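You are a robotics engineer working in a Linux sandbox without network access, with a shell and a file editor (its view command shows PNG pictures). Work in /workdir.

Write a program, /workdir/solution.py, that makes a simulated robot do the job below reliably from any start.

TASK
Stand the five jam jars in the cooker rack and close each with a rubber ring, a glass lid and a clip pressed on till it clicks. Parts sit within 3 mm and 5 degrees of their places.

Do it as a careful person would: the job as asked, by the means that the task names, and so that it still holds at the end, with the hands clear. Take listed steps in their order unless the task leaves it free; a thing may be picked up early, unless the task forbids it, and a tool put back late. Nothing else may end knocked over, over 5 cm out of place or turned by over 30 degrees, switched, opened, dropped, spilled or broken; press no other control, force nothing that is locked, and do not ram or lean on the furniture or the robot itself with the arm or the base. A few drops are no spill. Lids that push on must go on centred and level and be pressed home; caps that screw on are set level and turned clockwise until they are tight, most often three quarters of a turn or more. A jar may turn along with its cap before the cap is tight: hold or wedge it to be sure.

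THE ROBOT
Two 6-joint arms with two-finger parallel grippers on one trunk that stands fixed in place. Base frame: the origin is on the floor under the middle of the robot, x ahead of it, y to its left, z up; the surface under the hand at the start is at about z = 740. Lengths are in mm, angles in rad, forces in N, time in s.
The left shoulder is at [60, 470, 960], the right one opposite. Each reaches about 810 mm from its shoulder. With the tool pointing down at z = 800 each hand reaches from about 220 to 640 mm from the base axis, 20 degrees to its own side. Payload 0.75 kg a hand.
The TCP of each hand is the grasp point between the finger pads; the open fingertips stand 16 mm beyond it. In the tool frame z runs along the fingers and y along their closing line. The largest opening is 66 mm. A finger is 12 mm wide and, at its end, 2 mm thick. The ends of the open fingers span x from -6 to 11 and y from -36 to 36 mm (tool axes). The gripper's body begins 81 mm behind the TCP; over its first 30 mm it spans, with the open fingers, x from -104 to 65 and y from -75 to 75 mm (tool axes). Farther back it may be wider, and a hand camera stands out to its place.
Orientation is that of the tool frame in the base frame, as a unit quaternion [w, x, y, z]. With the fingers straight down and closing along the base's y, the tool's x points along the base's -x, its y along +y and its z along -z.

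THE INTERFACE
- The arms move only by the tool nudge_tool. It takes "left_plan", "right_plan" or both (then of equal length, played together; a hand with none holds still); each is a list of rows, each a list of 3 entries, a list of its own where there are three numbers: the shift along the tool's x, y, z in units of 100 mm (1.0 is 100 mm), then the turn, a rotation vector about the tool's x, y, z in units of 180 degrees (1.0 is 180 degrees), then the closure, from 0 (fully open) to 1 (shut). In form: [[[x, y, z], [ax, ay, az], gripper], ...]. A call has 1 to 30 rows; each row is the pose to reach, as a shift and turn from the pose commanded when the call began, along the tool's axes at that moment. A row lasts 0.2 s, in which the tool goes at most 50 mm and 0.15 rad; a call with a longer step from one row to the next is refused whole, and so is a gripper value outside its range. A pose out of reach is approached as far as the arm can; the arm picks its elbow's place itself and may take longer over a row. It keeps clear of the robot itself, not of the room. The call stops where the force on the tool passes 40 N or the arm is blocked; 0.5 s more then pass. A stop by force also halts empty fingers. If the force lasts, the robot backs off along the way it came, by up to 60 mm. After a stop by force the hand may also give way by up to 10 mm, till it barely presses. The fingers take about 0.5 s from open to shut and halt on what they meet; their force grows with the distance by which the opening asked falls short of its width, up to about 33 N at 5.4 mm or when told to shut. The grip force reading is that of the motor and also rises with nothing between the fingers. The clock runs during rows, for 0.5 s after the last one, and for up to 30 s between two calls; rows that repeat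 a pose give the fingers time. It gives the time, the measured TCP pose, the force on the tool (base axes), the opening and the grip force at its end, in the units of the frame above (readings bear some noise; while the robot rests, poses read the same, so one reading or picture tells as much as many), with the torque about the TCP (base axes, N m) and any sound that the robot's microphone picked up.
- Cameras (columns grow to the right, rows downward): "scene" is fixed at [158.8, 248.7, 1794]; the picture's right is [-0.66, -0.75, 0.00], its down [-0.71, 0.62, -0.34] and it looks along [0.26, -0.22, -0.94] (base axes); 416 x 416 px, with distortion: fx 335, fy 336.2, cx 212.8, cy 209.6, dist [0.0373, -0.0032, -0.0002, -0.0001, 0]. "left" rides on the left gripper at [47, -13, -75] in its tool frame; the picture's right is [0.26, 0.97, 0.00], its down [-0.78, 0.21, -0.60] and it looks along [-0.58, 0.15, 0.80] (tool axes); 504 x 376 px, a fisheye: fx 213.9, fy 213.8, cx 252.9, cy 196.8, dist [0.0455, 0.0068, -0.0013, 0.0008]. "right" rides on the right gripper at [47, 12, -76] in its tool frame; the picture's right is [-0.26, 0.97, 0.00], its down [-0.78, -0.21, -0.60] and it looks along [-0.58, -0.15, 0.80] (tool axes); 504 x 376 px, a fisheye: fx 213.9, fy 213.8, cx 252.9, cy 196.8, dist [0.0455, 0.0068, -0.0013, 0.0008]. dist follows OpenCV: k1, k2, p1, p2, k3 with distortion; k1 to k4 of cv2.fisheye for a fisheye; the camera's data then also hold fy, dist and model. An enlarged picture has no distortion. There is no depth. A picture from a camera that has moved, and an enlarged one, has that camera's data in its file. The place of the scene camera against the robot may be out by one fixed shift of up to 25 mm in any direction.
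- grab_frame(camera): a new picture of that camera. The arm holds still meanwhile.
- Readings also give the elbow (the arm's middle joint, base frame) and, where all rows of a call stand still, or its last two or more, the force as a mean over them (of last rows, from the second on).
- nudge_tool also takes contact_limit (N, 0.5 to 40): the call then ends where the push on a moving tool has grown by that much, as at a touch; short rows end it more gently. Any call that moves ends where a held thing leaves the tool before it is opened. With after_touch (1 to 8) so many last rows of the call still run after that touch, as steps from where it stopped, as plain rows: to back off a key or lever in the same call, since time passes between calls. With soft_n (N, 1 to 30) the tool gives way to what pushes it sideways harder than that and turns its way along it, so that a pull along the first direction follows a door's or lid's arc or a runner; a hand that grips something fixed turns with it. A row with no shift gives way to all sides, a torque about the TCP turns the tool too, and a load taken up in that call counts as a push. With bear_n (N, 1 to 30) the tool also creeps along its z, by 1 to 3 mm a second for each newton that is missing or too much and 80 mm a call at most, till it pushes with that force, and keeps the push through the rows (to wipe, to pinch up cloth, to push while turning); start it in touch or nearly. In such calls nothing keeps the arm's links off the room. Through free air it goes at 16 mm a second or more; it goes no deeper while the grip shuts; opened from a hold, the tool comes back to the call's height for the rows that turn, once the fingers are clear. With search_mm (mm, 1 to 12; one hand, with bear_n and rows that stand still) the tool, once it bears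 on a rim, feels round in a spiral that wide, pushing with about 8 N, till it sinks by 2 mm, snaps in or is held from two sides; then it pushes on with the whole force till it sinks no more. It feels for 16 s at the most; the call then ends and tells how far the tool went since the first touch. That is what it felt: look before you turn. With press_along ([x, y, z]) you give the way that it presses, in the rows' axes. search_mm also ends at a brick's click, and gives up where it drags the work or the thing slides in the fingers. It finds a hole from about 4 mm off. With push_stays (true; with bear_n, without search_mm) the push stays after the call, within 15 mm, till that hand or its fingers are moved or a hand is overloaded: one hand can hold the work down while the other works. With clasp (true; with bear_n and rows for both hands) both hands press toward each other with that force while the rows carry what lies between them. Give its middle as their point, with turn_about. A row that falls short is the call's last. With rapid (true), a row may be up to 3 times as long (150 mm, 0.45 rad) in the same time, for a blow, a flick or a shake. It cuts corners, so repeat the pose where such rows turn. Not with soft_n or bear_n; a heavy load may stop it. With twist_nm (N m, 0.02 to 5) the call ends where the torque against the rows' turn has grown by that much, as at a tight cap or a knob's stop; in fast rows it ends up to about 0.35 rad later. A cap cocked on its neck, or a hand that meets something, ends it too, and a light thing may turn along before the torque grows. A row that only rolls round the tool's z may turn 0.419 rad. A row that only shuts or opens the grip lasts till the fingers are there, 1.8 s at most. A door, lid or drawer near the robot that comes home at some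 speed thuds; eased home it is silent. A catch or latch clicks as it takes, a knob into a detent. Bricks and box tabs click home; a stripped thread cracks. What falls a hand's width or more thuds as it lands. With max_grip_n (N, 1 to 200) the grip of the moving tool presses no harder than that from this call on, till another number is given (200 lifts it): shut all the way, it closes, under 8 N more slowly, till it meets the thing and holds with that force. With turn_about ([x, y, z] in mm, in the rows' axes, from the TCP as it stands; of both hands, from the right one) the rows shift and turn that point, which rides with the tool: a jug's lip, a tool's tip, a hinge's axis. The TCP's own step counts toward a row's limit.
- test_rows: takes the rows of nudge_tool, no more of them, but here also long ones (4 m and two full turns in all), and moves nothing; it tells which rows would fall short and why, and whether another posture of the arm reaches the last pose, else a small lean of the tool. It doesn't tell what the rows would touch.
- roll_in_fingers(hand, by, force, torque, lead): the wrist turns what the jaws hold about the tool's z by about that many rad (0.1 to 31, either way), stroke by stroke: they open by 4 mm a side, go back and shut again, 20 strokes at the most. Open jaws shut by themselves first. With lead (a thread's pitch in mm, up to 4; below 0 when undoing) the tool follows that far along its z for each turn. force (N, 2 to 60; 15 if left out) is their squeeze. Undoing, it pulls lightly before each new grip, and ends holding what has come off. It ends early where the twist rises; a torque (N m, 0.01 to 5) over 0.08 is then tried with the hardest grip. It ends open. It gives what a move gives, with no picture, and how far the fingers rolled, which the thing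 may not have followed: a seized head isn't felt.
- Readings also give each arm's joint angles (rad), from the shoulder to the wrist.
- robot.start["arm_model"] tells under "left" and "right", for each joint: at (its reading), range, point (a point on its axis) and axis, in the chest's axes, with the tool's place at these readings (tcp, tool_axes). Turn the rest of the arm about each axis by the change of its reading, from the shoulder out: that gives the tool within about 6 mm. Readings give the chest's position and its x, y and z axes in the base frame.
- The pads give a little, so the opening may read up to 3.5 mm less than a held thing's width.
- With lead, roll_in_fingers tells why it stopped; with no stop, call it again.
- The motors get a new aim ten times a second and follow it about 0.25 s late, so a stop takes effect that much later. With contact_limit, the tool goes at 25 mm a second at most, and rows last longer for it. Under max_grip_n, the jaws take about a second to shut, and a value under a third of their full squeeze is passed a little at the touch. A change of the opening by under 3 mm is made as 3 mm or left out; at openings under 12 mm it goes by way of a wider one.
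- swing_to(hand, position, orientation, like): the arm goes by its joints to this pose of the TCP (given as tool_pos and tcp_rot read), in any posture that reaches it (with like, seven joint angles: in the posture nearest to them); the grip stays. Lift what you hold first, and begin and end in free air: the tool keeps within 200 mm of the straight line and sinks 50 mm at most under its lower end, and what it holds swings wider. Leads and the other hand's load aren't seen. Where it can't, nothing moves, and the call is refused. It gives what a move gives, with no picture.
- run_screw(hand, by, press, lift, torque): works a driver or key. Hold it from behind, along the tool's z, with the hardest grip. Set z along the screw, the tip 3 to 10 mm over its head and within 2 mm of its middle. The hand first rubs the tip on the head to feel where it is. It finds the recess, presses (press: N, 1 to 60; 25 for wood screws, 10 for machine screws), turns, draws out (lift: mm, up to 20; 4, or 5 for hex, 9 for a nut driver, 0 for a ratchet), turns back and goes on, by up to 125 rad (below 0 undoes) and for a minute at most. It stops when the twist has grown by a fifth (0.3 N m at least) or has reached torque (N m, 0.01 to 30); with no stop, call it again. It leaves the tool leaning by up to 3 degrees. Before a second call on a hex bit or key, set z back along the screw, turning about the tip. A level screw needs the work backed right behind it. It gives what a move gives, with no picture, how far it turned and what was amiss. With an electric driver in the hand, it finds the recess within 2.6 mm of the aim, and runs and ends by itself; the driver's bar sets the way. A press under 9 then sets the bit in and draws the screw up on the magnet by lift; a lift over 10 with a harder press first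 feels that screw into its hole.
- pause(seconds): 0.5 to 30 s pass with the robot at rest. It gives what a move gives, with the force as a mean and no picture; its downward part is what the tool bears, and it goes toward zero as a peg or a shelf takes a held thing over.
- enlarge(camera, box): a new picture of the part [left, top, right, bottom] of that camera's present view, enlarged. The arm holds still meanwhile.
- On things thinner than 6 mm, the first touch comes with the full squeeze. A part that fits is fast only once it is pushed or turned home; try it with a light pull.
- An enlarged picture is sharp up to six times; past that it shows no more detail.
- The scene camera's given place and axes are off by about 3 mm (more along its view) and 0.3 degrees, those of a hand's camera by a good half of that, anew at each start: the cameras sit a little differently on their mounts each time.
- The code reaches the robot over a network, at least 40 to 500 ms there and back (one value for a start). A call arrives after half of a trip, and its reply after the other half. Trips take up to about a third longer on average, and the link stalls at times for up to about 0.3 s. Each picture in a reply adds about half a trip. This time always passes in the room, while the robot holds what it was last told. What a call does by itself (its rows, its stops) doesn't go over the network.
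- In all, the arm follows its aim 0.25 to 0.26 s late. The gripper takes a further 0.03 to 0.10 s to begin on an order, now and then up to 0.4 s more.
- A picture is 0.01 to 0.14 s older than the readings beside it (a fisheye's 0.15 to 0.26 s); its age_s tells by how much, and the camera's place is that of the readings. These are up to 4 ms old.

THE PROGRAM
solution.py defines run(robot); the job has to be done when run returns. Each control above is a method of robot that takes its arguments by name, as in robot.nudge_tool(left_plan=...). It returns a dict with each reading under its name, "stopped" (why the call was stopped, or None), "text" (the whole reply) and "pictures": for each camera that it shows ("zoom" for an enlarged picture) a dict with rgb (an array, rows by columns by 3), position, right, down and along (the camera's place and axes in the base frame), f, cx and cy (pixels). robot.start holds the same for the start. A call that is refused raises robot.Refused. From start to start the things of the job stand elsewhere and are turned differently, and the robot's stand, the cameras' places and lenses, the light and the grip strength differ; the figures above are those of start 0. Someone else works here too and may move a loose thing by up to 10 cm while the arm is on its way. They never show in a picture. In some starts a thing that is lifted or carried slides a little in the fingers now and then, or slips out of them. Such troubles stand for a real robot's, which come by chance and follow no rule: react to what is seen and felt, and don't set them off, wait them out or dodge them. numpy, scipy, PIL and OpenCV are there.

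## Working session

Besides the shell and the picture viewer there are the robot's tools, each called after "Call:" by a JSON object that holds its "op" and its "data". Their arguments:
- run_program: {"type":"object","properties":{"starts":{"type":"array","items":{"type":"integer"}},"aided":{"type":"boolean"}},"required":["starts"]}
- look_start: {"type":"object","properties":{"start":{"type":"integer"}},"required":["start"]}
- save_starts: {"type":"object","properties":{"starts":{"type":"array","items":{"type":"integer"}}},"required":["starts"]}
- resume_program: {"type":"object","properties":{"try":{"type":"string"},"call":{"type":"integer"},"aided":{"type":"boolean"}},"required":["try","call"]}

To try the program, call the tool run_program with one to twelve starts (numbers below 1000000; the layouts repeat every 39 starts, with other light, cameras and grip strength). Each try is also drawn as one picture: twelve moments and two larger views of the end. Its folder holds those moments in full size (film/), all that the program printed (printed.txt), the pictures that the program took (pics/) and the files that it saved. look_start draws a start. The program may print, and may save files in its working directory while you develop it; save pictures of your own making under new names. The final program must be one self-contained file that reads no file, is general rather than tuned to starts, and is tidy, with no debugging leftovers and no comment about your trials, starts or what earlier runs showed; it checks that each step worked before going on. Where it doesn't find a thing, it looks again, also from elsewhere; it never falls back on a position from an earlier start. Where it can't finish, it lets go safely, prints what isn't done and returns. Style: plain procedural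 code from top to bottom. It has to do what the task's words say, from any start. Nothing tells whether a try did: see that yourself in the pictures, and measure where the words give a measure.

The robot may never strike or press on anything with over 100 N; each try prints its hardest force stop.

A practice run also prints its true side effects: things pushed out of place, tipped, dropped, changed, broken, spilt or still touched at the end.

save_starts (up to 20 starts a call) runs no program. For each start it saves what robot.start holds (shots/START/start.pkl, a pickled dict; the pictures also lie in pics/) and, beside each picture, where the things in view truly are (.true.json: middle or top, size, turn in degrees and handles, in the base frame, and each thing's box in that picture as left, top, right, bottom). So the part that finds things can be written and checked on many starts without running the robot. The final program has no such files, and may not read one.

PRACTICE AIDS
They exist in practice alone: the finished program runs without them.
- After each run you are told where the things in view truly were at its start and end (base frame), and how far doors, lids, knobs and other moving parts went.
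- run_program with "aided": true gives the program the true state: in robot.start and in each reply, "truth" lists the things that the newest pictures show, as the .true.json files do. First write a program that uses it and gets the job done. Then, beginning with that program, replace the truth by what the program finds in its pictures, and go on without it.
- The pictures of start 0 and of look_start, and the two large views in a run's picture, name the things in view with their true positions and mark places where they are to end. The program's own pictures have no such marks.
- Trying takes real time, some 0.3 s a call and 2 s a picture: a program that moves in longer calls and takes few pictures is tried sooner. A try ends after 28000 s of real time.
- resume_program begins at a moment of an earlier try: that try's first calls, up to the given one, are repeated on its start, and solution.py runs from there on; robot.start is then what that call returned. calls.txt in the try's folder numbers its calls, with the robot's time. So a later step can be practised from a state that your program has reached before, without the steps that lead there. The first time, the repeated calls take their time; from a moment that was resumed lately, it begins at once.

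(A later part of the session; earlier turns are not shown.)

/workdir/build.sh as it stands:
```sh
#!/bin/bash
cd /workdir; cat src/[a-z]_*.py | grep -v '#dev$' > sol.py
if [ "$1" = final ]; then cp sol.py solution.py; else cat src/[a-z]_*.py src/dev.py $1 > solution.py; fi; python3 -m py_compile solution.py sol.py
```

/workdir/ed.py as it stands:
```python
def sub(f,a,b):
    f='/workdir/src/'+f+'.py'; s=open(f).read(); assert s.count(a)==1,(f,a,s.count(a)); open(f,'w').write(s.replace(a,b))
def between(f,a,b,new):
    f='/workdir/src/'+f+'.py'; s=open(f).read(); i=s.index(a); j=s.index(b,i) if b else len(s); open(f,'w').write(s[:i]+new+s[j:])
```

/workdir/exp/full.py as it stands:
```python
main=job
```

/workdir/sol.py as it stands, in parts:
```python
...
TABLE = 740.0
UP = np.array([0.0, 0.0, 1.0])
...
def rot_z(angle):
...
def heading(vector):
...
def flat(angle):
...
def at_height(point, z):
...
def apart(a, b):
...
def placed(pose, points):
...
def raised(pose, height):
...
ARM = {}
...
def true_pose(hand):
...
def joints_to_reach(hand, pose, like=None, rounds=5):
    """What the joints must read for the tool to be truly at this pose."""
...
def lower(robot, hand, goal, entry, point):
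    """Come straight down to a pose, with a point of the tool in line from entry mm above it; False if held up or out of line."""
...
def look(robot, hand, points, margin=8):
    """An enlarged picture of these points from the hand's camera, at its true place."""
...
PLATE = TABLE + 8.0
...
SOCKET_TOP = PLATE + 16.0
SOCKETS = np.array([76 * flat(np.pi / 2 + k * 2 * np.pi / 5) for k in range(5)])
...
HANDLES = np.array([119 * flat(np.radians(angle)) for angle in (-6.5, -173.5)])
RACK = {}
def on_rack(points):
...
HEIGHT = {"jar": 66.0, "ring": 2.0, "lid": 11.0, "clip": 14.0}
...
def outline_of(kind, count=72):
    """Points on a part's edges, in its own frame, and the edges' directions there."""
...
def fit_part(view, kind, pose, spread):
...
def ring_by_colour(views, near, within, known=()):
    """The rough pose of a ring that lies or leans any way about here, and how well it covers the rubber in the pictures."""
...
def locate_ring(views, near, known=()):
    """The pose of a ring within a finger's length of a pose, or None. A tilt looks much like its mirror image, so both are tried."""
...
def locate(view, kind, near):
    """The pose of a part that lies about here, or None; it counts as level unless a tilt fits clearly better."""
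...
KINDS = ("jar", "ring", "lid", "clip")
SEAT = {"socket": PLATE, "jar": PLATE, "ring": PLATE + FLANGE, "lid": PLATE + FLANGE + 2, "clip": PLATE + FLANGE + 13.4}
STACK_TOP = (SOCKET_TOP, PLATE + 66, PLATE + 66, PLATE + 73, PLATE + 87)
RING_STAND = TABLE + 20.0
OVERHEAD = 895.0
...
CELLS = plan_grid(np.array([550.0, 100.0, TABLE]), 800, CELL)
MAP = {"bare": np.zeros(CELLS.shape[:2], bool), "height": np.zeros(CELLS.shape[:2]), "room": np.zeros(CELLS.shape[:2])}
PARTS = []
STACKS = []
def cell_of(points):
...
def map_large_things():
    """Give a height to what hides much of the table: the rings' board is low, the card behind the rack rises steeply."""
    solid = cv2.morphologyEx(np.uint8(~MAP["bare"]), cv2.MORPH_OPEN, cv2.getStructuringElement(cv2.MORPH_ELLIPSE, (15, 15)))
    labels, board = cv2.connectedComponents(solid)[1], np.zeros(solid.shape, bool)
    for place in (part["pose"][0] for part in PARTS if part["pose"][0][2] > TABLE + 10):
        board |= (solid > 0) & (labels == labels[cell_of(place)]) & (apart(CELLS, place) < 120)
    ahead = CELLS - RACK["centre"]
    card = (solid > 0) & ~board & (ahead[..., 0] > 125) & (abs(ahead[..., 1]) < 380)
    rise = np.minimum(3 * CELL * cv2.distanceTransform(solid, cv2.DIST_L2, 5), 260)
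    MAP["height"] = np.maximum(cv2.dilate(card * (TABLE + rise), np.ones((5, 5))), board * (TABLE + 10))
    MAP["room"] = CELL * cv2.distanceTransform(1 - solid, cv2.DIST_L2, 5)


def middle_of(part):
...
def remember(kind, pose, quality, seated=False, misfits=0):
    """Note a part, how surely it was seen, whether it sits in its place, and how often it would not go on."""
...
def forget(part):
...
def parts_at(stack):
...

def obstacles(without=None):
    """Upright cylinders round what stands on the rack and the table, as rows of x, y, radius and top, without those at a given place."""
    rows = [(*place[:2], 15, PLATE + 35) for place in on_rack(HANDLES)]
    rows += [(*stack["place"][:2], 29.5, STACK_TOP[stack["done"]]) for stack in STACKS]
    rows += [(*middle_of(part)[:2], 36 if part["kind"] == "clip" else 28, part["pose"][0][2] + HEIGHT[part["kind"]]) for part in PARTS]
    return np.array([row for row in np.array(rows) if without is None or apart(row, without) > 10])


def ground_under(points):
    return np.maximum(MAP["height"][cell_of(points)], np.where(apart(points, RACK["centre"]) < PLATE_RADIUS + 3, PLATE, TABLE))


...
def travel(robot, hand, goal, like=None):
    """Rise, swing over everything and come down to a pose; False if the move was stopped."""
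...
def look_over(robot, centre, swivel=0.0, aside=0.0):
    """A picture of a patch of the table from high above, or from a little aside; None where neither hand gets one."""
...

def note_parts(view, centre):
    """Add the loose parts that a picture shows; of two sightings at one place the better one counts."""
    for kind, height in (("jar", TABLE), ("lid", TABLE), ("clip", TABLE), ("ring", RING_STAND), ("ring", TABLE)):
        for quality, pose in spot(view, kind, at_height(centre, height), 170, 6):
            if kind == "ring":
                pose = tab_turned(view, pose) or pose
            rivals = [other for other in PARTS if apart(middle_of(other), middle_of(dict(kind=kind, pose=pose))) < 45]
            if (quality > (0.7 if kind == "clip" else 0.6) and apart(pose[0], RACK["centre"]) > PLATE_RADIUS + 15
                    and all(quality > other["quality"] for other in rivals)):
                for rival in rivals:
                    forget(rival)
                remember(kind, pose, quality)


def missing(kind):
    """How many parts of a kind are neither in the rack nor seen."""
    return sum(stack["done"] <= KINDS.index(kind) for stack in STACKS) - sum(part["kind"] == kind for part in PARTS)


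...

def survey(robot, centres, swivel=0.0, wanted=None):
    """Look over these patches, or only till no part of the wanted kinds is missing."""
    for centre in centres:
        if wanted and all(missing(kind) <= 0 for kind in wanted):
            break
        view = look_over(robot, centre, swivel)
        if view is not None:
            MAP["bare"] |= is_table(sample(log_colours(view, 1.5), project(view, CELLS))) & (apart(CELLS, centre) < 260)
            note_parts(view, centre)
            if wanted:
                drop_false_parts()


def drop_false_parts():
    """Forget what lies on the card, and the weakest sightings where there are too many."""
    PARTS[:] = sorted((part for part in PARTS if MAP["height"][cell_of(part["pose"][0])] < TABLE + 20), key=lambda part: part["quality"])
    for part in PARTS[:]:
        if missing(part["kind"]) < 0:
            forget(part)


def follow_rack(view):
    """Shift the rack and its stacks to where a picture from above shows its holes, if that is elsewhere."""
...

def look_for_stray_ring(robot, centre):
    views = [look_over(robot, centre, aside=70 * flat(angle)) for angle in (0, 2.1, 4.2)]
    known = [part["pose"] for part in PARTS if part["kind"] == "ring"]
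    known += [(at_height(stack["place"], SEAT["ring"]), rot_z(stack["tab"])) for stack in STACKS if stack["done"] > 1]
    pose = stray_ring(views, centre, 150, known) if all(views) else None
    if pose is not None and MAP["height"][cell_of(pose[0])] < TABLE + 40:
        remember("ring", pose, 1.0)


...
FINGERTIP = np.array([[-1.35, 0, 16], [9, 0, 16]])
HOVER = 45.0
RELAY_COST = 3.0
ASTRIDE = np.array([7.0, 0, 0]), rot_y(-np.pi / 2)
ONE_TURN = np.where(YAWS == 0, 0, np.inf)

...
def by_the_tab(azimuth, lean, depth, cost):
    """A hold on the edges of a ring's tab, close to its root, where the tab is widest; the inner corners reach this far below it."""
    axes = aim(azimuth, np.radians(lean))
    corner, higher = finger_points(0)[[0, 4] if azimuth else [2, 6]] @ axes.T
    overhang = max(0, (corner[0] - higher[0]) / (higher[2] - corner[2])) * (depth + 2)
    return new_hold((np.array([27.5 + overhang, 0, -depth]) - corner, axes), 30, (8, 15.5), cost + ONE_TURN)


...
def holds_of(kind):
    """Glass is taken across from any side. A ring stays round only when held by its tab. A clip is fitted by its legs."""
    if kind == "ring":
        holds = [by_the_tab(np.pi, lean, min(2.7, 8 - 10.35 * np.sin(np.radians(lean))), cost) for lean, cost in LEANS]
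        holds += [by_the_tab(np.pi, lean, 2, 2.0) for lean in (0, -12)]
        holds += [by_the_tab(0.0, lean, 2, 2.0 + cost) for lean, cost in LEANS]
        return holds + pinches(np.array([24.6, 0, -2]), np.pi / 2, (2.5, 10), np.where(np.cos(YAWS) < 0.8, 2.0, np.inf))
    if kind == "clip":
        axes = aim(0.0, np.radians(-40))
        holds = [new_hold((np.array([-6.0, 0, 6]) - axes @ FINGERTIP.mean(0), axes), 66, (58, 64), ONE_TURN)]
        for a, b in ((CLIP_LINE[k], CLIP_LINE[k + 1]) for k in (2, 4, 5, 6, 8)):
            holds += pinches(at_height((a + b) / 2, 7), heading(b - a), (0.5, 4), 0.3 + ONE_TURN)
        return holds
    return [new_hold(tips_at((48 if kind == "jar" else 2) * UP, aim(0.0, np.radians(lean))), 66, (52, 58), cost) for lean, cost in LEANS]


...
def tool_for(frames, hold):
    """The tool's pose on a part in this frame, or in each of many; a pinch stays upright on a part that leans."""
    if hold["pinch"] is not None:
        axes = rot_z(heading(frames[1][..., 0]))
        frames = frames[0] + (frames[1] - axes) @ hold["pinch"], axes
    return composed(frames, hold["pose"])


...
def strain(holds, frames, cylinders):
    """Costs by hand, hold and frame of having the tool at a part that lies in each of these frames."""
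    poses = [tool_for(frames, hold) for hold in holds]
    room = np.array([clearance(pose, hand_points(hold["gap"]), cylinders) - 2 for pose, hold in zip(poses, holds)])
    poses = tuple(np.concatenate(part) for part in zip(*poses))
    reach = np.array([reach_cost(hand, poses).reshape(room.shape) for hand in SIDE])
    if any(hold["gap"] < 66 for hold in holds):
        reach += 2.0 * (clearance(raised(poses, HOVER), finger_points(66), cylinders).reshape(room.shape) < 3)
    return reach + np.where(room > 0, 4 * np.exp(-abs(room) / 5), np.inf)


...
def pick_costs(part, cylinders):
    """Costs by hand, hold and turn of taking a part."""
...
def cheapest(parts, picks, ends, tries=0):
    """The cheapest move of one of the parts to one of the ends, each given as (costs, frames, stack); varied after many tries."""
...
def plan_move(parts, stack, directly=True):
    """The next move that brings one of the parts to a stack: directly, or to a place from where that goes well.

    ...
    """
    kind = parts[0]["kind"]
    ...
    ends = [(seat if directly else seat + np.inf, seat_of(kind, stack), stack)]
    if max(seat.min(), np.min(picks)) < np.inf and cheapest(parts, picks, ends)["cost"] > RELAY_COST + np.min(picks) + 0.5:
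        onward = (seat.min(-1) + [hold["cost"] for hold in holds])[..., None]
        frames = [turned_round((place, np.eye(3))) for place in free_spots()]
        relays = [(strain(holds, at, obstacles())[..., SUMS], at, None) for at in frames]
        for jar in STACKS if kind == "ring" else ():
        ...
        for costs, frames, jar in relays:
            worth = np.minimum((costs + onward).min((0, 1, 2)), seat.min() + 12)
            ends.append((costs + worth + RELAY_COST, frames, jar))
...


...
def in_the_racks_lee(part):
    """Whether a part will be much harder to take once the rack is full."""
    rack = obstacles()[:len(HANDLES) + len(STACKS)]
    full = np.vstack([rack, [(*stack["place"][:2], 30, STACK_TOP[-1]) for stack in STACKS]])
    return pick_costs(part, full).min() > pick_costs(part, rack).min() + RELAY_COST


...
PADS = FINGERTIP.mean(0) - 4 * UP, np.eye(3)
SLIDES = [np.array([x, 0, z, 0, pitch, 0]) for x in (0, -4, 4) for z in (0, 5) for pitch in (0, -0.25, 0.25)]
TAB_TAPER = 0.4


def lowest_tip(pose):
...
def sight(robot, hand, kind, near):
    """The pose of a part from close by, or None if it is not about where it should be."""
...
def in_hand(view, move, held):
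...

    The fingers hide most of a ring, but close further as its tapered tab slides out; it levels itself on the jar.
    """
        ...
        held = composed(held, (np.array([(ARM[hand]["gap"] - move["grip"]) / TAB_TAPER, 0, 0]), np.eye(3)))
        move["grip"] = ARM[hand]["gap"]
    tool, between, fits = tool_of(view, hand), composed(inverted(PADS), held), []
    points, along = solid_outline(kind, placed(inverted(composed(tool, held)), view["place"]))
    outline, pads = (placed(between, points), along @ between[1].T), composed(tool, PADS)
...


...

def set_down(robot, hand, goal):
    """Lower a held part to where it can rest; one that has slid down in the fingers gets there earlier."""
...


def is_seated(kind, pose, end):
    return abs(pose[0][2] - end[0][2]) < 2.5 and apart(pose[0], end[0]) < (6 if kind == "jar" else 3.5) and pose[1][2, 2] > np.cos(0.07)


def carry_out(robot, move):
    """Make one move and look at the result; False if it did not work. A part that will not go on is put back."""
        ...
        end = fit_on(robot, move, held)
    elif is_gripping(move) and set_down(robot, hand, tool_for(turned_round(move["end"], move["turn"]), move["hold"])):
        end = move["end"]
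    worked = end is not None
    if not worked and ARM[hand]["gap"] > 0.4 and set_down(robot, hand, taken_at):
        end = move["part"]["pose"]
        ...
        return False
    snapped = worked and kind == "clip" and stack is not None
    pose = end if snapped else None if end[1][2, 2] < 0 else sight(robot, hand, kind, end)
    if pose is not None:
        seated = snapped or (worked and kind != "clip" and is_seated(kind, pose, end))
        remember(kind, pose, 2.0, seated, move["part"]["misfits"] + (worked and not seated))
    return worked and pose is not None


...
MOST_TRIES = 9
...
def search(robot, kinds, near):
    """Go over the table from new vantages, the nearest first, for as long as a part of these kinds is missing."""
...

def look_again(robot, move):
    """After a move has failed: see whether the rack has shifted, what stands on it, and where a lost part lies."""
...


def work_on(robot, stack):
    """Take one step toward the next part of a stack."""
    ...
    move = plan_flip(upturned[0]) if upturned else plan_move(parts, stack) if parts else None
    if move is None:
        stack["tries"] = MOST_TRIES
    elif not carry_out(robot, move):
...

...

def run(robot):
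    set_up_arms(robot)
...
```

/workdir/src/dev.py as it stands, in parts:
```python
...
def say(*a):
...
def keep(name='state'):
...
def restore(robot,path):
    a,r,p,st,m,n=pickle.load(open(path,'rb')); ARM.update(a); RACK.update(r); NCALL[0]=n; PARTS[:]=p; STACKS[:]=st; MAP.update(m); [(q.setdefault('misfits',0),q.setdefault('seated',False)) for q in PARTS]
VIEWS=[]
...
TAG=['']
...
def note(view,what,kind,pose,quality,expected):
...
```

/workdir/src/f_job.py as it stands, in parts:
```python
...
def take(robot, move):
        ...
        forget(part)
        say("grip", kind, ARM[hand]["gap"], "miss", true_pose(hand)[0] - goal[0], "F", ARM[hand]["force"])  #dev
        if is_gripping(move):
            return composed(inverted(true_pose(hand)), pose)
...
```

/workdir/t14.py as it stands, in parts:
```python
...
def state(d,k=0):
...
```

```bash
cd /workdir && python3 - <<'E'
from ed import *
# world
sub('d_world','STACK_TOP = (SOCKET_TOP, PLATE + 66, PLATE + 66, PLATE + 73, PLATE + 87)\n','STACK_TOP = (SOCKET_TOP, PLATE + 66, PLATE + 66, PLATE + 73, PLATE + 76)\nARCH_TOP = PLATE + 87\n')
sub('d_world','''"room": np.zeros(CELLS.shape[:2])}''','''"room": np.zeros(CELLS.shape[:2]), "stands": []}''')
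sub('d_world','''    for place in (part["pose"][0] for part in PARTS if part["pose"][0][2] > TABLE + 10):
''','''    MAP["stands"] = [part["pose"][0] for part in PARTS if part["pose"][0][2] > TABLE + 10]
    for place in MAP["stands"]:
''')
between('d_world','def obstacles(','def ground_under','''def rack_cylinders(done):
    """Upright cylinders round the rack's handles and its stacks with so many parts each, as rows of x, y, radius and top."""
    rows = [(*place[:2], 15, PLATE + 35) for place in on_rack(HANDLES)]
    rows += [(*stack["place"][:2], 29.5, STACK_TOP[count]) for stack, count in zip(STACKS, done)]
    return rows + [(*stack["place"][:2], 18, ARCH_TOP) for stack, count in zip(STACKS, done) if count == len(KINDS)]


def obstacles(without=None):
    """Cylinders round all that stands on the rack and the table, without those at a given place."""
    rows = rack_cylinders([stack["done"] for stack in STACKS]) + [(*place[:2], 27, RING_STAND + 3) for place in MAP["stands"]]
    rows += [(*middle_of(part)[:2], 36 if part["kind"] == "clip" else 28, part["pose"][0][2] + HEIGHT[part["kind"]]) for part in PARTS]
    return np.array([row for row in np.array(rows) if without is None or apart(row, without) > 10])


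''')
between('d_world','def look_for_stray_ring',None,'')
sub('d_world','def missing(kind):','''def note_stray_ring(robot, view, centre):
    """Where a picture shows a ring that is not known, look at it from two more sides and note how it lies."""
    known = [part["pose"] for part in PARTS if part["kind"] == "ring"]
    known += [(at_height(stack["place"], SEAT["ring"]), rot_z(stack["tab"])) for stack in STACKS if stack["done"] > 1]
    rough, cover = ring_by_colour([view], at_height(centre, TABLE + 45), 160, known)
    say("stray", cover, rough and rough[0])  #dev
    if cover > 0.3 and MAP["height"][cell_of(rough[0])] < TABLE + 60:
        views = [look_over(robot, at_height(rough[0], TABLE), aside=60 * flat(angle)) for angle in (1.2, -1.2)]
        pose = locate_ring([*filter(None, views), view], (rough[0], np.eye(3)), known)
        if pose is not None:
            remember("ring", pose, 1.0)


def missing(kind):''')
sub('d_world','''            note_parts(view, centre)
''','''            if "ring" in wanted and missing("ring") > 0:
                note_stray_ring(robot, view, centre)
            note_parts(view, centre)
''')
sub('d_world','swivel=0.0, wanted=None):','swivel=0.0, wanted=()):')
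sub('d_world','''if MAP["height"][cell_of(part["pose"][0])] < TABLE + 20), key''','''if part["quality"] > 1 or MAP["height"][cell_of(part["pose"][0])] < TABLE + 20), key''')
sub('d_world','remember("ring", pose, 1.0)','remember("ring", pose, 1.5)')
# plan
sub('e_plan','ONE_TURN =','TAB_HOLD = 26.4\nONE_TURN =')
sub('e_plan','''    """A hold on the edges of a ring's tab, close to its root, where the tab is widest; the inner corners reach this far below it."""''','''    """A hold on the edges of a ring's tab, at its root, where it is widest; the inner corners reach this far below it."""''')
sub('e_plan','np.array([27.5 + overhang, 0, -depth]) - corner, axes), 30,','np.array([TAB_HOLD + overhang, 0, -depth]) - corner, axes), 32,')
sub('e_plan','np.pi / 2, (2.5, 10),','np.pi / 2, (0.5, 10),')
sub('e_plan','''a pinch stays upright on a part that leans."""''','''on a part that leans, a pinch stays upright and goes deeper."""''')
sub('e_plan','''        axes = rot_z(heading(frames[1][..., 0]))
        frames = frames[0] + (frames[1] - axes) @ hold["pinch"], axes
''','''        axes, deeper = rot_z(heading(frames[1][..., 0])), np.minimum(10 * apart(frames[1][..., 2], 0 * UP), 3)
        frames = frames[0] + (frames[1] - axes) @ hold["pinch"] - deeper[..., None] * UP, axes
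''')
sub('e_plan','''    return reach + np.where(room > 0, 4 * np.exp(-abs(room) / 5), np.inf)
''','''    return reach + np.select([room > 0, room > -5], [4 * np.exp(-abs(room) / 5), 14 - 3 * room], np.inf)
''')
sub('e_plan','''lies in each of these frames."""''','''lies in each of these frames; grazing something is a last resort."""''')
sub('e_plan','''    if max(seat.min(), np.min(picks)) < np.inf and cheapest(parts, picks, ends)["cost"] > RELAY_COST + np.min(picks) + 0.5:
        onward = (seat.min(-1) + [hold["cost"] for hold in holds])[..., None]
''','''    onward = (seat.min(-1) + [hold["cost"] for hold in holds])[..., None]
    if max(onward.min(), np.min(picks)) < np.inf and cheapest(parts, picks, ends)["cost"] > RELAY_COST + np.min(picks) + onward.min():
''')
sub('e_plan','seat.min() + 12)','onward.min() + 12)')
between('e_plan','    rack = obstacles()[:len','    return pick_costs(part, full)','''    empty, full = (np.array(rack_cylinders([count] * len(STACKS))) for count in (0, len(KINDS)))
''')
sub('e_plan','pick_costs(part, rack).min()','pick_costs(part, empty).min()')
# job
sub('f_job','TAB_TAPER = 0.4\n','TAB_TAPER = 0.4\nTAB_GAP = 12.6 + TAB_TAPER * (27.1 - TAB_HOLD)\n')
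sub('f_job','''but close further as its tapered tab slides out; it levels itself on the jar.''','''but their opening tells where on its tapered tab they are; it levels itself on the jar.''')
sub('f_job','''        move["grip"] = ARM[hand]["gap"]
        forget(part)
''','''        move["grip"] = TAB_GAP - TAB_TAPER * (placed(true_pose(hand), PADS[0]) - placed(goal, PADS[0])) @ pose[1][:, 0]
        forget(part)
''')
sub('f_job','''ARM[hand]["gap"], "miss", true_pose(hand)[0] - goal[0], "F", ARM[hand]["force"])  #dev
        if is_g''','''ARM[hand]["gap"], "miss", true_pose(hand)[0] - goal[0], "F", ARM[hand]["force"], move["grip"])  #dev
        if is_g''')
between('f_job','def set_down(','def is_seated','''def set_down(robot, move, goal):
    """Lower a held part to where it can rest; one that has slid down or hangs in a pinch gets there earlier."""
    hand = move["hand"]
    if not travel(robot, hand, raised(goal, HOVER), joints_to_reach(hand, goal)):
        return False
    lower(robot, hand, goal, 12, FINGERTIP.mean(0))
    return ARM[hand]["gap"] > 0.4 and (move["hold"]["pinch"] is not None or true_pose(hand)[0][2] < goal[0][2] + 20)


def clip_in_place(robot, hand, end):
    """Whether a picture shows a clip astride the lid as planned."""
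    view = look(robot, hand, placed(end, outline_of("clip")[0]), 35)
    pose, quality = fit_part(view, "clip", end, [3, 3, 3, 0.1, 0.1, 0.1])
    note(view, "left", "clip", pose, quality, end)  #dev
    return quality > 0.65 and np.linalg.norm(pose[0] - end[0]) < 6


''')
sub('f_job','set_down(robot, hand, tool_for(','set_down(robot, move, tool_for(')
sub('f_job','set_down(robot, hand, taken_at)','set_down(robot, move, taken_at)')
between('f_job','    snapped = worked and kind','    if pose is not None:\n        seated','''    snapped = worked and kind == "clip" and stack is not None
    if snapped:
        pose = end if clip_in_place(robot, hand, end) else None
    else:
        pose = sight(robot, hand, kind, end) if end[1][2, 2] > 0 else None
''')
between('f_job','def look_again(','def work_on','''def look_again(robot, kind, places, stack=None):
    """After a move has failed: see whether the rack has shifted, what stands on it, and where a lost part lies."""
    TAG[0] = "again"  #dev
    places = [at_height(place, TABLE) for place in places]
    survey(robot, places[:1] + [place for place in places if apart(place, places[0]) > 100], 0.0, [kind])
    view = look_over(robot, RACK["centre"])
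    if view is not None:
        follow_rack(view)
        if kind == "ring" and missing(kind) > 0:
            note_stray_ring(robot, view, RACK["centre"])
        if stack and kind != "clip" and missing(kind) > 0 and not parts_at(stack):
            seat = at_height(stack["place"], SEAT[kind]), np.eye(3)
            pose = locate(view, kind, seat)
            if pose is not None:
                remember(kind, pose, 1.0, is_seated(kind, pose, seat))
    search(robot, [kind], places[-1])


def attempt(robot, move):
    if not carry_out(robot, move):
        look_again(robot, move["kind"], [move["part"]["pose"][0], true_pose(move["hand"])[0]], move["stack"])


''')
between('f_job','    if move is None:\n        say("NO MOVE"','def run(','''    if move is not None:
        return attempt(robot, move)
    say("NO MOVE", kind, [part["pose"][0] for part in parts])  #dev
    stack["tries"] += MOST_TRIES // 2 if parts else MOST_TRIES
    for part in parts:
        forget(part)
    if parts:
        look_again(robot, kind, [part["pose"][0] for part in parts], stack)


def precedence(stack):
    """All jars, then all rings, lids and clips; each time first the stack that the others would be in the way of."""
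    return stack["done"], (1, -1, -1, 0)[stack["done"]] * stack["place"][1] - stack["place"][0]


def fill_rack(robot):
    """Clear the rack's surroundings, then build the stacks; one that was given up gets a second round at the end."""
    for part in PARTS[:]:
        move = plan_move([part], STACKS[0], directly=False) if in_the_racks_lee(part) else None
        if move is not None:
            attempt(robot, move)
    for _ in range(2):
        while unfinished := [stack for stack in STACKS if stack["done"] < len(KINDS) and stack["tries"] < MOST_TRIES]:
            if len({stack["done"] for stack in STACKS}) == 1 and not any(stack["tries"] for stack in STACKS): keep()  #dev
            work_on(robot, min(unfinished, key=precedence))
        for stack in STACKS:
            stack["tries"] = 0


''')
E
sed -i 's/MAP.update(m);/MAP.update(m); MAP["stands"]=m.get("stands") or [q["pose"][0] for q in p if q["pose"][0][2]>750 and q["pose"][0][2]<770];/' t14.py src/dev.py
./build.sh exp/full.py; cat > t45.py <<'E'
# planner only: whole job with perfect execution, with the rack shifted and turned
import sys,time
from sol import *
from t14 import state
np.set_printoptions(precision=0,suppress=True,linewidth=200)
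for d in sys.argv[2:]:
    state('runs/'+d); rng=np.random.default_rng(int(sys.argv[1])); t=time.time()
    if int(sys.argv[1]):
        RACK['centre']=RACK['centre']+np.r_[rng.uniform(-10,25),rng.uniform(-25,25),0]; RACK['yaw']+=rng.uniform(-.35,.35)
        for s,p in zip(STACKS,on_rack(SOCKETS)): s['place']=p
    out=[]
    def do(m):
        forget(m['part']); end=m['end'] if m['kind']=='clip' or m['kind']=='ring' else (m['end'][0],np.eye(3)); out.append(f"{m['kind'][0]}{'' if m['stack'] else '~'}{m['cost']:.0f}"); return end
    for part in PARTS[:]:
        m=plan_move([part],STACKS[0],directly=False) if in_the_racks_lee(part) else None
        if m: remember(m['kind'],do(m),2)
    while un:=[s for s in STACKS if s['done']<4 and s['tries']<9]:
        s=min(un,key=precedence); kind=KINDS[s['done']]; here=[p for p in parts_at(s) if p['kind']==kind]
        if here:
            forget(here[0]); s.update(done=s['done']+1,tries=0)
            if kind=='ring': s['tab']=heading(here[0]['pose'][1][:,0])
            continue
        s['tries']+=1; m=plan_move([p for p in PARTS if p['kind']==kind],s)
        if m is None: out.append('NOMOVE'); s['tries']=9
        else: remember(kind,do(m),2)
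    print(d,RACK['centre'][:2],[s['done'] for s in STACKS],' '.join(out),round(time.time()-t),flush=True)
E
(OMP_NUM_THREADS=1 timeout 570 python3 t45.py 0 027_start{12,17,14,8,9,10,11} > o1.txt 2>&1 &  OMP_NUM_THREADS=1 timeout 570 python3 t45.py 0 026_start{0,1,2,3,4,5,6,7} > o2.txt 2>&1; wait); cat o1.txt o2.txt
```

```text
027_start12 [541.  15.] [4, 4, 4, 4, 4] j0 j2 j0 j0 j3 r5 r1 r6 r1 r1 r0 l1 l4 l1 l1 l0 c3 c1 c~4 c1 c2 c~7 c1 12
027_start17 [447. -67.] [4, 4, 4, 4, 4] j2 j3 j1 j1 j1 r1 r1 r1 r1 r1 l0 l0 l1 l1 l2 c3 c~4 c1 c~5 c1 c~5 c1 c~7 c1 20
027_start14 [470. -33.] [4, 4, 4, 4, 4] j2 j1 j0 j0 j1 r1 r1 r1 r1 r1 l1 l1 l0 l0 l0 c2 c3 c~4 c1 c~5 c1 c~5 c1 16
027_start8 [558. -21.] [4, 4, 4, 4, 4] j0 j4 j1 j1 j4 r4 r5 r1 r1 r0 l1 l1 l1 l0 l0 c~6 c3 c~5 c1 c~5 c1 c~5 c1 c~8 c1 21
027_start9 [456. 130.] [4, 4, 4, 4, 4] c~10 j0 j0 j0 j0 j0 r4 r0 r4 r1 r3 r1 r1 l0 l1 l1 l1 l1 c1 c3 c~4 c1 c~4 c1 c~5 c1 19
027_start10 [489.  19.] [4, 4, 4, 4, 4] j1 j1 j0 j0 j0 r3 r3 r1 r1 r0 l0 l2 l0 l0 l0 c3 c4 c1 c~5 c1 c~4 c1 15
027_start11 [532.   1.] [4, 4, 4, 4, 4] j~3 j0 j3 j0 j0 j0 r4 r5 r1 r2 r0 l0 l2 l1 l1 l0 c4 c4 c1 c2 c~5 c1 9
026_start0 [478. -22.] [4, 4, 4, 4, 4] j3 j2 j0 j0 j2 r1 r2 r1 r1 r1 l1 l1 l0 l0 l0 c3 c1 c~5 c1 c~5 c1 c~5 c1 15
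026_start1 [511. -63.] [4, 4, 4, 4, 4] j0 j~3 j0 j1 j1 j0 r2 r1 r1 r1 r1 l1 l1 l0 l0 l0 c~5 c1 c3 c~4 c1 c1 c2 12
026_start2 [506.  46.] [4, 4, 4, 4, 4] j2 j1 j0 j0 j0 r4 r1 r4 r1 r1 r1 l0 l1 l1 l1 l0 c3 c1 c~5 c1 c~6 c1 c~6 c1 17
026_start3 [533. 109.] [4, 4, 4, 4, 4] j1 j1 j0 j0 j3 r4 r1 r6 r2 r5 r0 r2 r1 l0 l2 l3 l1 l1 c2 c1 c3 c2 c~9 c1 11
026_start4 [418. -44.] [4, 4, 4, 4, 4] l~7 j1 j1 j0 j0 j1 r1 r1 r1 r1 r1 l0 l0 l0 l1 l1 c2 c~4 c1 c3 c~5 c1 c~6 c1 16
026_start5 [485. -53.] [4, 4, 4, 4, 4] j~3 j0 j~3 j0 j1 j1 j2 r1 r1 r0 r1 r1 l1 l1 l0 l0 l0 c4 c~4 c1 c~5 c1 c~4 c1 c2 16
026_start6 [454.  20.] [4, 4, 4, 4, 4] j1 j1 j0 j0 j2 r2 r2 r1 r1 r0 l0 l1 l0 l0 l0 c2 c4 c~4 c1 c~5 c1 c~5 c1 18
026_start7 [494.  64.] [4, 4, 4, 4, 4] j1 j1 j0 j0 j3 r4 r0 r3 r2 r1 r1 l1 l3 l1 l1 l0 c2 c1 c~5 c1 c~5 c1 c~4 c1 15
```

```bash
cd /workdir && (for s in 1 2 3 4 5; do OMP_NUM_THREADS=1 timeout 570 python3 t45.py $s 027_start{12,8,11} 026_start1; done > o1.txt 2>&1 &  for s in 6 7 8 9 10; do OMP_NUM_THREADS=1 timeout 570 python3 t45.py $s 026_start{3,4} 027_start{8,9}; done > o2.txt 2>&1; wait); cat o1.txt o2.txt | cut -c1-170
```

```text
027_start12 [549.  38.] [4, 4, 4, 4, 4] j2 j0 j0 j0 j3 r4 r0 r6 r3 r1 r0 l0 l4 l2 l1 l1 c3 c2 c4 c~5 c1 c~7 c1 15
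027_start8 [566.   1.] [4, 4, 4, 4, 4] j2 j3 j1 j0 j3 r6 r5 r3 r1 r0 l1 l2 l1 l0 l0 c~6 c3 c~6 c2 c~5 c1 c~5 c1 c~8 c1 22
027_start11 [540.  23.] [4, 4, 4, 4, 4] j3 j2 j1 j0 j0 r4 r1 r6 r3 r1 r0 l1 l3 l1 l1 l0 c4 c2 c3 c3 c~5 c1 9
026_start1 [519. -41.] [4, 4, 4, 4, 4] j0 j3 j1 j0 j0 r3 r1 r2 r0 r1 l2 l1 l1 l0 l0 c~6 c2 c3 c3 c2 c~4 c1 12
027_start12 [540.   5.] [4, 4, 4, 4, 4] j0 j2 j1 j0 j2 r5 r4 r1 r2 r1 r1 l2 l~4 l0 l1 l1 l0 c3 c4 c2 c~5 c1 c~7 c1 13
027_start8 [557. -31.] [4, 4, 4, 4, 4] j0 j4 j1 j0 j3 r3 r4 r0 r1 r0 l1 l2 l0 l0 l0 c~6 c3 c~5 c1 c~4 c1 c~5 c2 c~8 c1 20
027_start11 [531.  -9.] [4, 4, 4, 4, 4] j~4 j0 j2 j1 j0 j0 r4 r3 r2 r1 r0 l2 l1 l1 l0 l0 c3 c~6 c3 c1 c3 c~5 c1 12
026_start1 [510. -73.] [4, 4, 4, 4, 4] j0 j~3 j0 j1 j1 j0 r1 r1 r1 r1 r1 l1 l1 l0 l0 l0 c~6 c2 c1 c~4 c1 c1 c4 12
027_start12 [534.   2.] [4, 4, 4, 4, 4] j0 j2 j1 j0 j2 r5 r4 r2 r0 r1 l2 l3 l1 l1 l0 c3 c4 c2 c~5 c1 c~7 c1 12
027_start8 [551. -35.] [4, 4, 4, 4, 4] j0 j4 j1 j0 j3 r3 r4 r0 r1 r0 l1 l1 l0 l0 l0 c~6 c3 c~5 c1 c~4 c1 c~5 c1 c~8 c1 21
027_start11 [525. -12.] [4, 4, 4, 4, 4] j~3 j0 j2 j1 j0 j0 r4 r3 r2 r0 r0 l2 l1 l1 l0 l0 c3 c~5 c1 c1 c3 c~5 c1 12
026_start1 [504. -76.] [4, 4, 4, 4, 4] j0 j~3 j0 j1 j1 j0 r1 r1 r1 r1 r1 l1 l1 l0 l0 l0 c~6 c2 c1 c~4 c1 c1 c4 12
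027_start12 [564.  16.] [4, 4, 4, 4, 4] j1 j2 j1 j0 j2 r6 r2 r5 r1 r4 r1 r1 l2 l~4 l0 l1 l1 l0 c3 c~6 c3 c1 c3 c~7 c1 14
027_start8 [581. -21.] [4, 4, 4, 4, 4] j1 j4 j1 j0 j3 r6 r4 r1 r1 r0 l4 l1 l1 l1 l0 c~7 c3 c~5 c2 c~5 c1 c~5 c1 c~8 c1 23
027_start11 [555.   1.] [4, 4, 4, 4, 4] j~4 j1 j2 j1 j0 j0 r6 r2 r5 r1 r2 r1 r1 l2 l1 l1 l1 l0 c2 c~6 c2 c1 c4 c~5 c1 17
026_start1 [534. -63.] [4, 4, 4, 4, 4] j0 j~4 j1 j1 j1 j1 r3 r2 r1 r1 r1 l1 l1 l0 l0 l0 c~6 c2 c3 c~4 c1 c1 c5 17
027_start12 [559.  31.] [4, 4, 4, 4, 4] j1 j2 j0 j0 j3 r4 r1 r6 r2 r2 r2 r1 l1 l~5 l2 l1 l1 l0 c3 c4 c2 c~4 c1 c~7 c1 16
027_start8 [576.  -6.] [4, 4, 4, 4, 4] j0 j4 j1 j1 j4 r5 r2 r6 r1 r2 r0 l1 l4 l1 l1 l0 c~6 c3 c~5 c1 c~6 c2 c~5 c2 c~8 c1 25
027_start11 [550.  16.] [4, 4, 4, 4, 4] j3 j3 j0 j0 j0 r5 r1 r7 r1 r3 r0 l0 l3 l1 l1 l0 c4 c5 c1 c2 c~5 c1 11
026_start1 [529. -48.] [4, 4, 4, 4, 4] j1 j~3 j0 j1 j1 j0 r3 r1 r1 r0 r1 l2 l1 l1 l0 l0 c~5 c2 c3 c~4 c1 c1 c2 13
026_start3 [542. 101.] [4, 4, 4, 4, 4] j1 j1 j0 j0 j4 r5 r1 r6 r2 r5 r0 r2 r2 l0 l2 l3 l1 l1 c2 c2 c1 c2 c~9 c1 10
026_start4 [426. -52.] [4, 4, 4, 4, 4] j1 j2 j0 j0 j2 r1 r1 r1 r1 r1 l0 l0 l1 l1 l3 c3 c3 c~5 c1 c~5 c1 c~5 c1 16
027_start8 [567. -29.] [4, 4, 4, 4, 4] j1 j~3 j0 j1 j1 j3 r4 r2 r1 r1 r0 l1 l1 l1 l0 l0 c~6 c3 c~6 c2 c~5 c1 c~5 c1 c~8 c1 21
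027_start9 [465. 122.] [4, 4, 4, 4, 4] c~10 j0 j0 j0 j0 j0 r4 r0 r4 r1 r3 r1 r1 l0 l1 l1 l1 l1 c3 c2 c~4 c1 c~5 c1 c~4 c1 18
026_start3 [545. 129.] [4, 4, 4, 4, 4] j1 j1 j0 j0 j3 r5 r0 r6 r2 r5 r0 r4 r2 l0 l2 l3 l3 l1 c2 c1 c4 c~5 c1 c~9 c1 14
026_start4 [429. -24.] [4, 4, 4, 4, 4] j1 j1 j0 j0 j1 r1 r1 r1 r1 r1 l1 l1 l1 l1 l3 c2 c~5 c1 c~4 c1 c~5 c1 c~5 c1 20
027_start8 [570.  -1.] [4, 4, 4, 4, 4] j0 j3 j1 j0 j3 r5 r1 r7 r1 r2 r0 l0 l4 l1 l1 l0 c~7 c3 c~6 c3 c~4 c1 c~5 c1 c~8 c1 21
027_start9 [468. 150.] [4, 4, 4, 4, 4] c~9 j0 j0 j0 j0 j0 r4 r1 r4 r0 r2 r4 r0 r2 l0 l1 l1 l3 l1 c2 c4 c~4 c0 c~4 c1 c~5 c1 19
026_start3 [535. 134.] [4, 4, 4, 4, 4] j1 j1 j0 j0 j4 r5 r1 r6 r1 r5 r0 r2 r2 l0 l2 l3 l2 l2 c2 c1 c2 c4 c~9 c1 13
026_start4 [419. -20.] [4, 4, 4, 4, 4] l~7 j0 j1 j0 j0 j1 r1 r1 r1 r1 r1 l1 l0 l0 l1 l1 c1 c~4 c1 c~6 c1 c~5 c1 c~5 c1 19
027_start8 [559.   3.] [4, 4, 4, 4, 4] j2 j3 j0 j0 j4 r5 r4 r1 r1 r0 l1 l2 l1 l0 l0 c6 c~5 c1 c~5 c1 c~5 c1 c~8 c1 19
027_start9 [458. 154.] [4, 4, 4, 4, 4] c~16 j0 j0 j0 j0 j0 r4 r0 r4 r1 r4 r0 r1 r2 l0 l0 l1 l1 l1 c3 c2 c~5 c1 c~4 c1 c~4 c1 20
026_start3 [554.  99.] [4, 4, 4, 4, 4] j2 j2 j0 j0 j4 r5 r1 r7 r2 r5 r0 r3 r2 l0 l2 l3 l2 l1 c2 c1 c3 c2 c~9 c1 12
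026_start4 [438. -55.] [4, 4, 4, 4, 4] j2 j1 j0 j0 j1 r1 r1 r0 r1 r1 l1 l0 l1 l1 l4 c2 c5 c~4 c1 c~6 c1 c~5 c1 22
027_start8 [578. -32.] [4, 4, 4, 4, 4] j0 j~6 j3 j1 j1 j3 r5 r3 r1 r1 r0 l1 l2 l1 l0 l0 c~6 c3 c~6 c2 c~5 c1 c~4 c1 c~8 c1 24
027_start9 [477. 119.] [4, 4, 4, 4, 4] c~11 j0 j1 j0 j0 j0 r4 r0 r4 r1 r3 r1 r1 l0 l1 l1 l1 l1 c2 c4 c~4 c1 c~4 c1 c~5 c1 20
026_start3 [557.  95.] [4, 4, 4, 4, 4] j2 j2 j0 j0 j4 r5 r1 r6 r2 r5 r0 r5 r1 l0 l2 l3 l3 l1 c2 c1 c3 c2 c~9 c1 12
026_start4 [441. -59.] [4, 4, 4, 4, 4] j1 j1 j1 j0 j1 r1 r1 r1 r1 r1 l1 l1 l1 l1 l3 c2 c5 c~4 c1 c~6 c1 c~4 c1 21
027_start8 [581. -36.] [4, 4, 4, 4, 4] j0 j~7 j4 j2 j1 j3 r4 r4 r0 r1 r0 l1 l3 l0 l1 l0 c~6 c3 c~5 c1 c~5 c2 c~5 c1 c~8 c1 23
027_start9 [480. 115.] [4, 4, 4, 4, 4] c~12 j1 j0 j0 j0 j0 r4 r1 r4 r0 r1 r2 r0 l0 l0 l1 l1 l1 c3 c3 c2 c~4 c1 c~5 c1 16
```

```bash
cd /workdir && ls && wc -l src/*.py solution.py && cat build.sh && cat st.sh
```

```text
__pycache__
again_023_start2.pkl
again_023_start4.pkl
again_023_start6.pkl
body2.pkl
build.sh
cal.pkl
cal1.py
cal2.py
cal3.py
dev_base.py
dev_vis.py
ed.py
exp
geo1.py
geo2.py
geo3.py
geo4.py
geo5.py
geo6.py
heldviews.pkl
lib0.py
mock.py
o1.txt
o2.txt
pics
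rackviews.pkl
runs
shots
show.py
show2.py
sights_clip.pkl
sights_jar.pkl
sights_lid.pkl
sights_ring.pkl
sol.py
solution.py
src
src_old1
src_old2
src_old3
st.sh
start0
strays.pkl
t1.py
t10.py
t11.py
t12.py
t13.py
t14.py
t15.py
t15b.py
t16.py
t17.py
t18.py
t19.py
t2.py
t20.py
t21.py
t22.py
t23.py
t24.py
t25.py
t26.py
t27.py
t28.py
t29.py
t3.py
t30.py
t31.py
t32.py
t33.py
t34.py
t35.py
t36.py
t37.py
t38.py
t39.py
t4.py
t40.py
t41.py
t42.py
t43.py
t44.py
t45.py
t5.py
t6.py
t7.py
t8.py
t9.py
v
   451 src/a_core.py
   147 src/b_rack.py
   237 src/c_parts.py
   210 src/d_world.py
    52 src/dev.py
   195 src/e_plan.py
   328 src/f_job.py
  1621 solution.py
  3241 total
#!/bin/bash
cd /workdir; cat src/[a-z]_*.py | grep -v '#dev$' > sol.py
if [ "$1" = final ]; then cp sol.py solution.py; else cat src/[a-z]_*.py src/dev.py $1 > solution.py; fi; python3 -m py_compile solution.py sol.py
#!/bin/bash
# anomalies of a run
for d in runs/$1_start*; do echo "== $d"; grep -E "FAILED|NOT GRIP|STOP|TEXT|NO MOVE|WIDE|down False|stray|REFUSED|Error|DONE" $d/out.txt | cut -c1-${2:-130} | grep -v "TEXT.*out of reach" | head -${3:-40}; done
```

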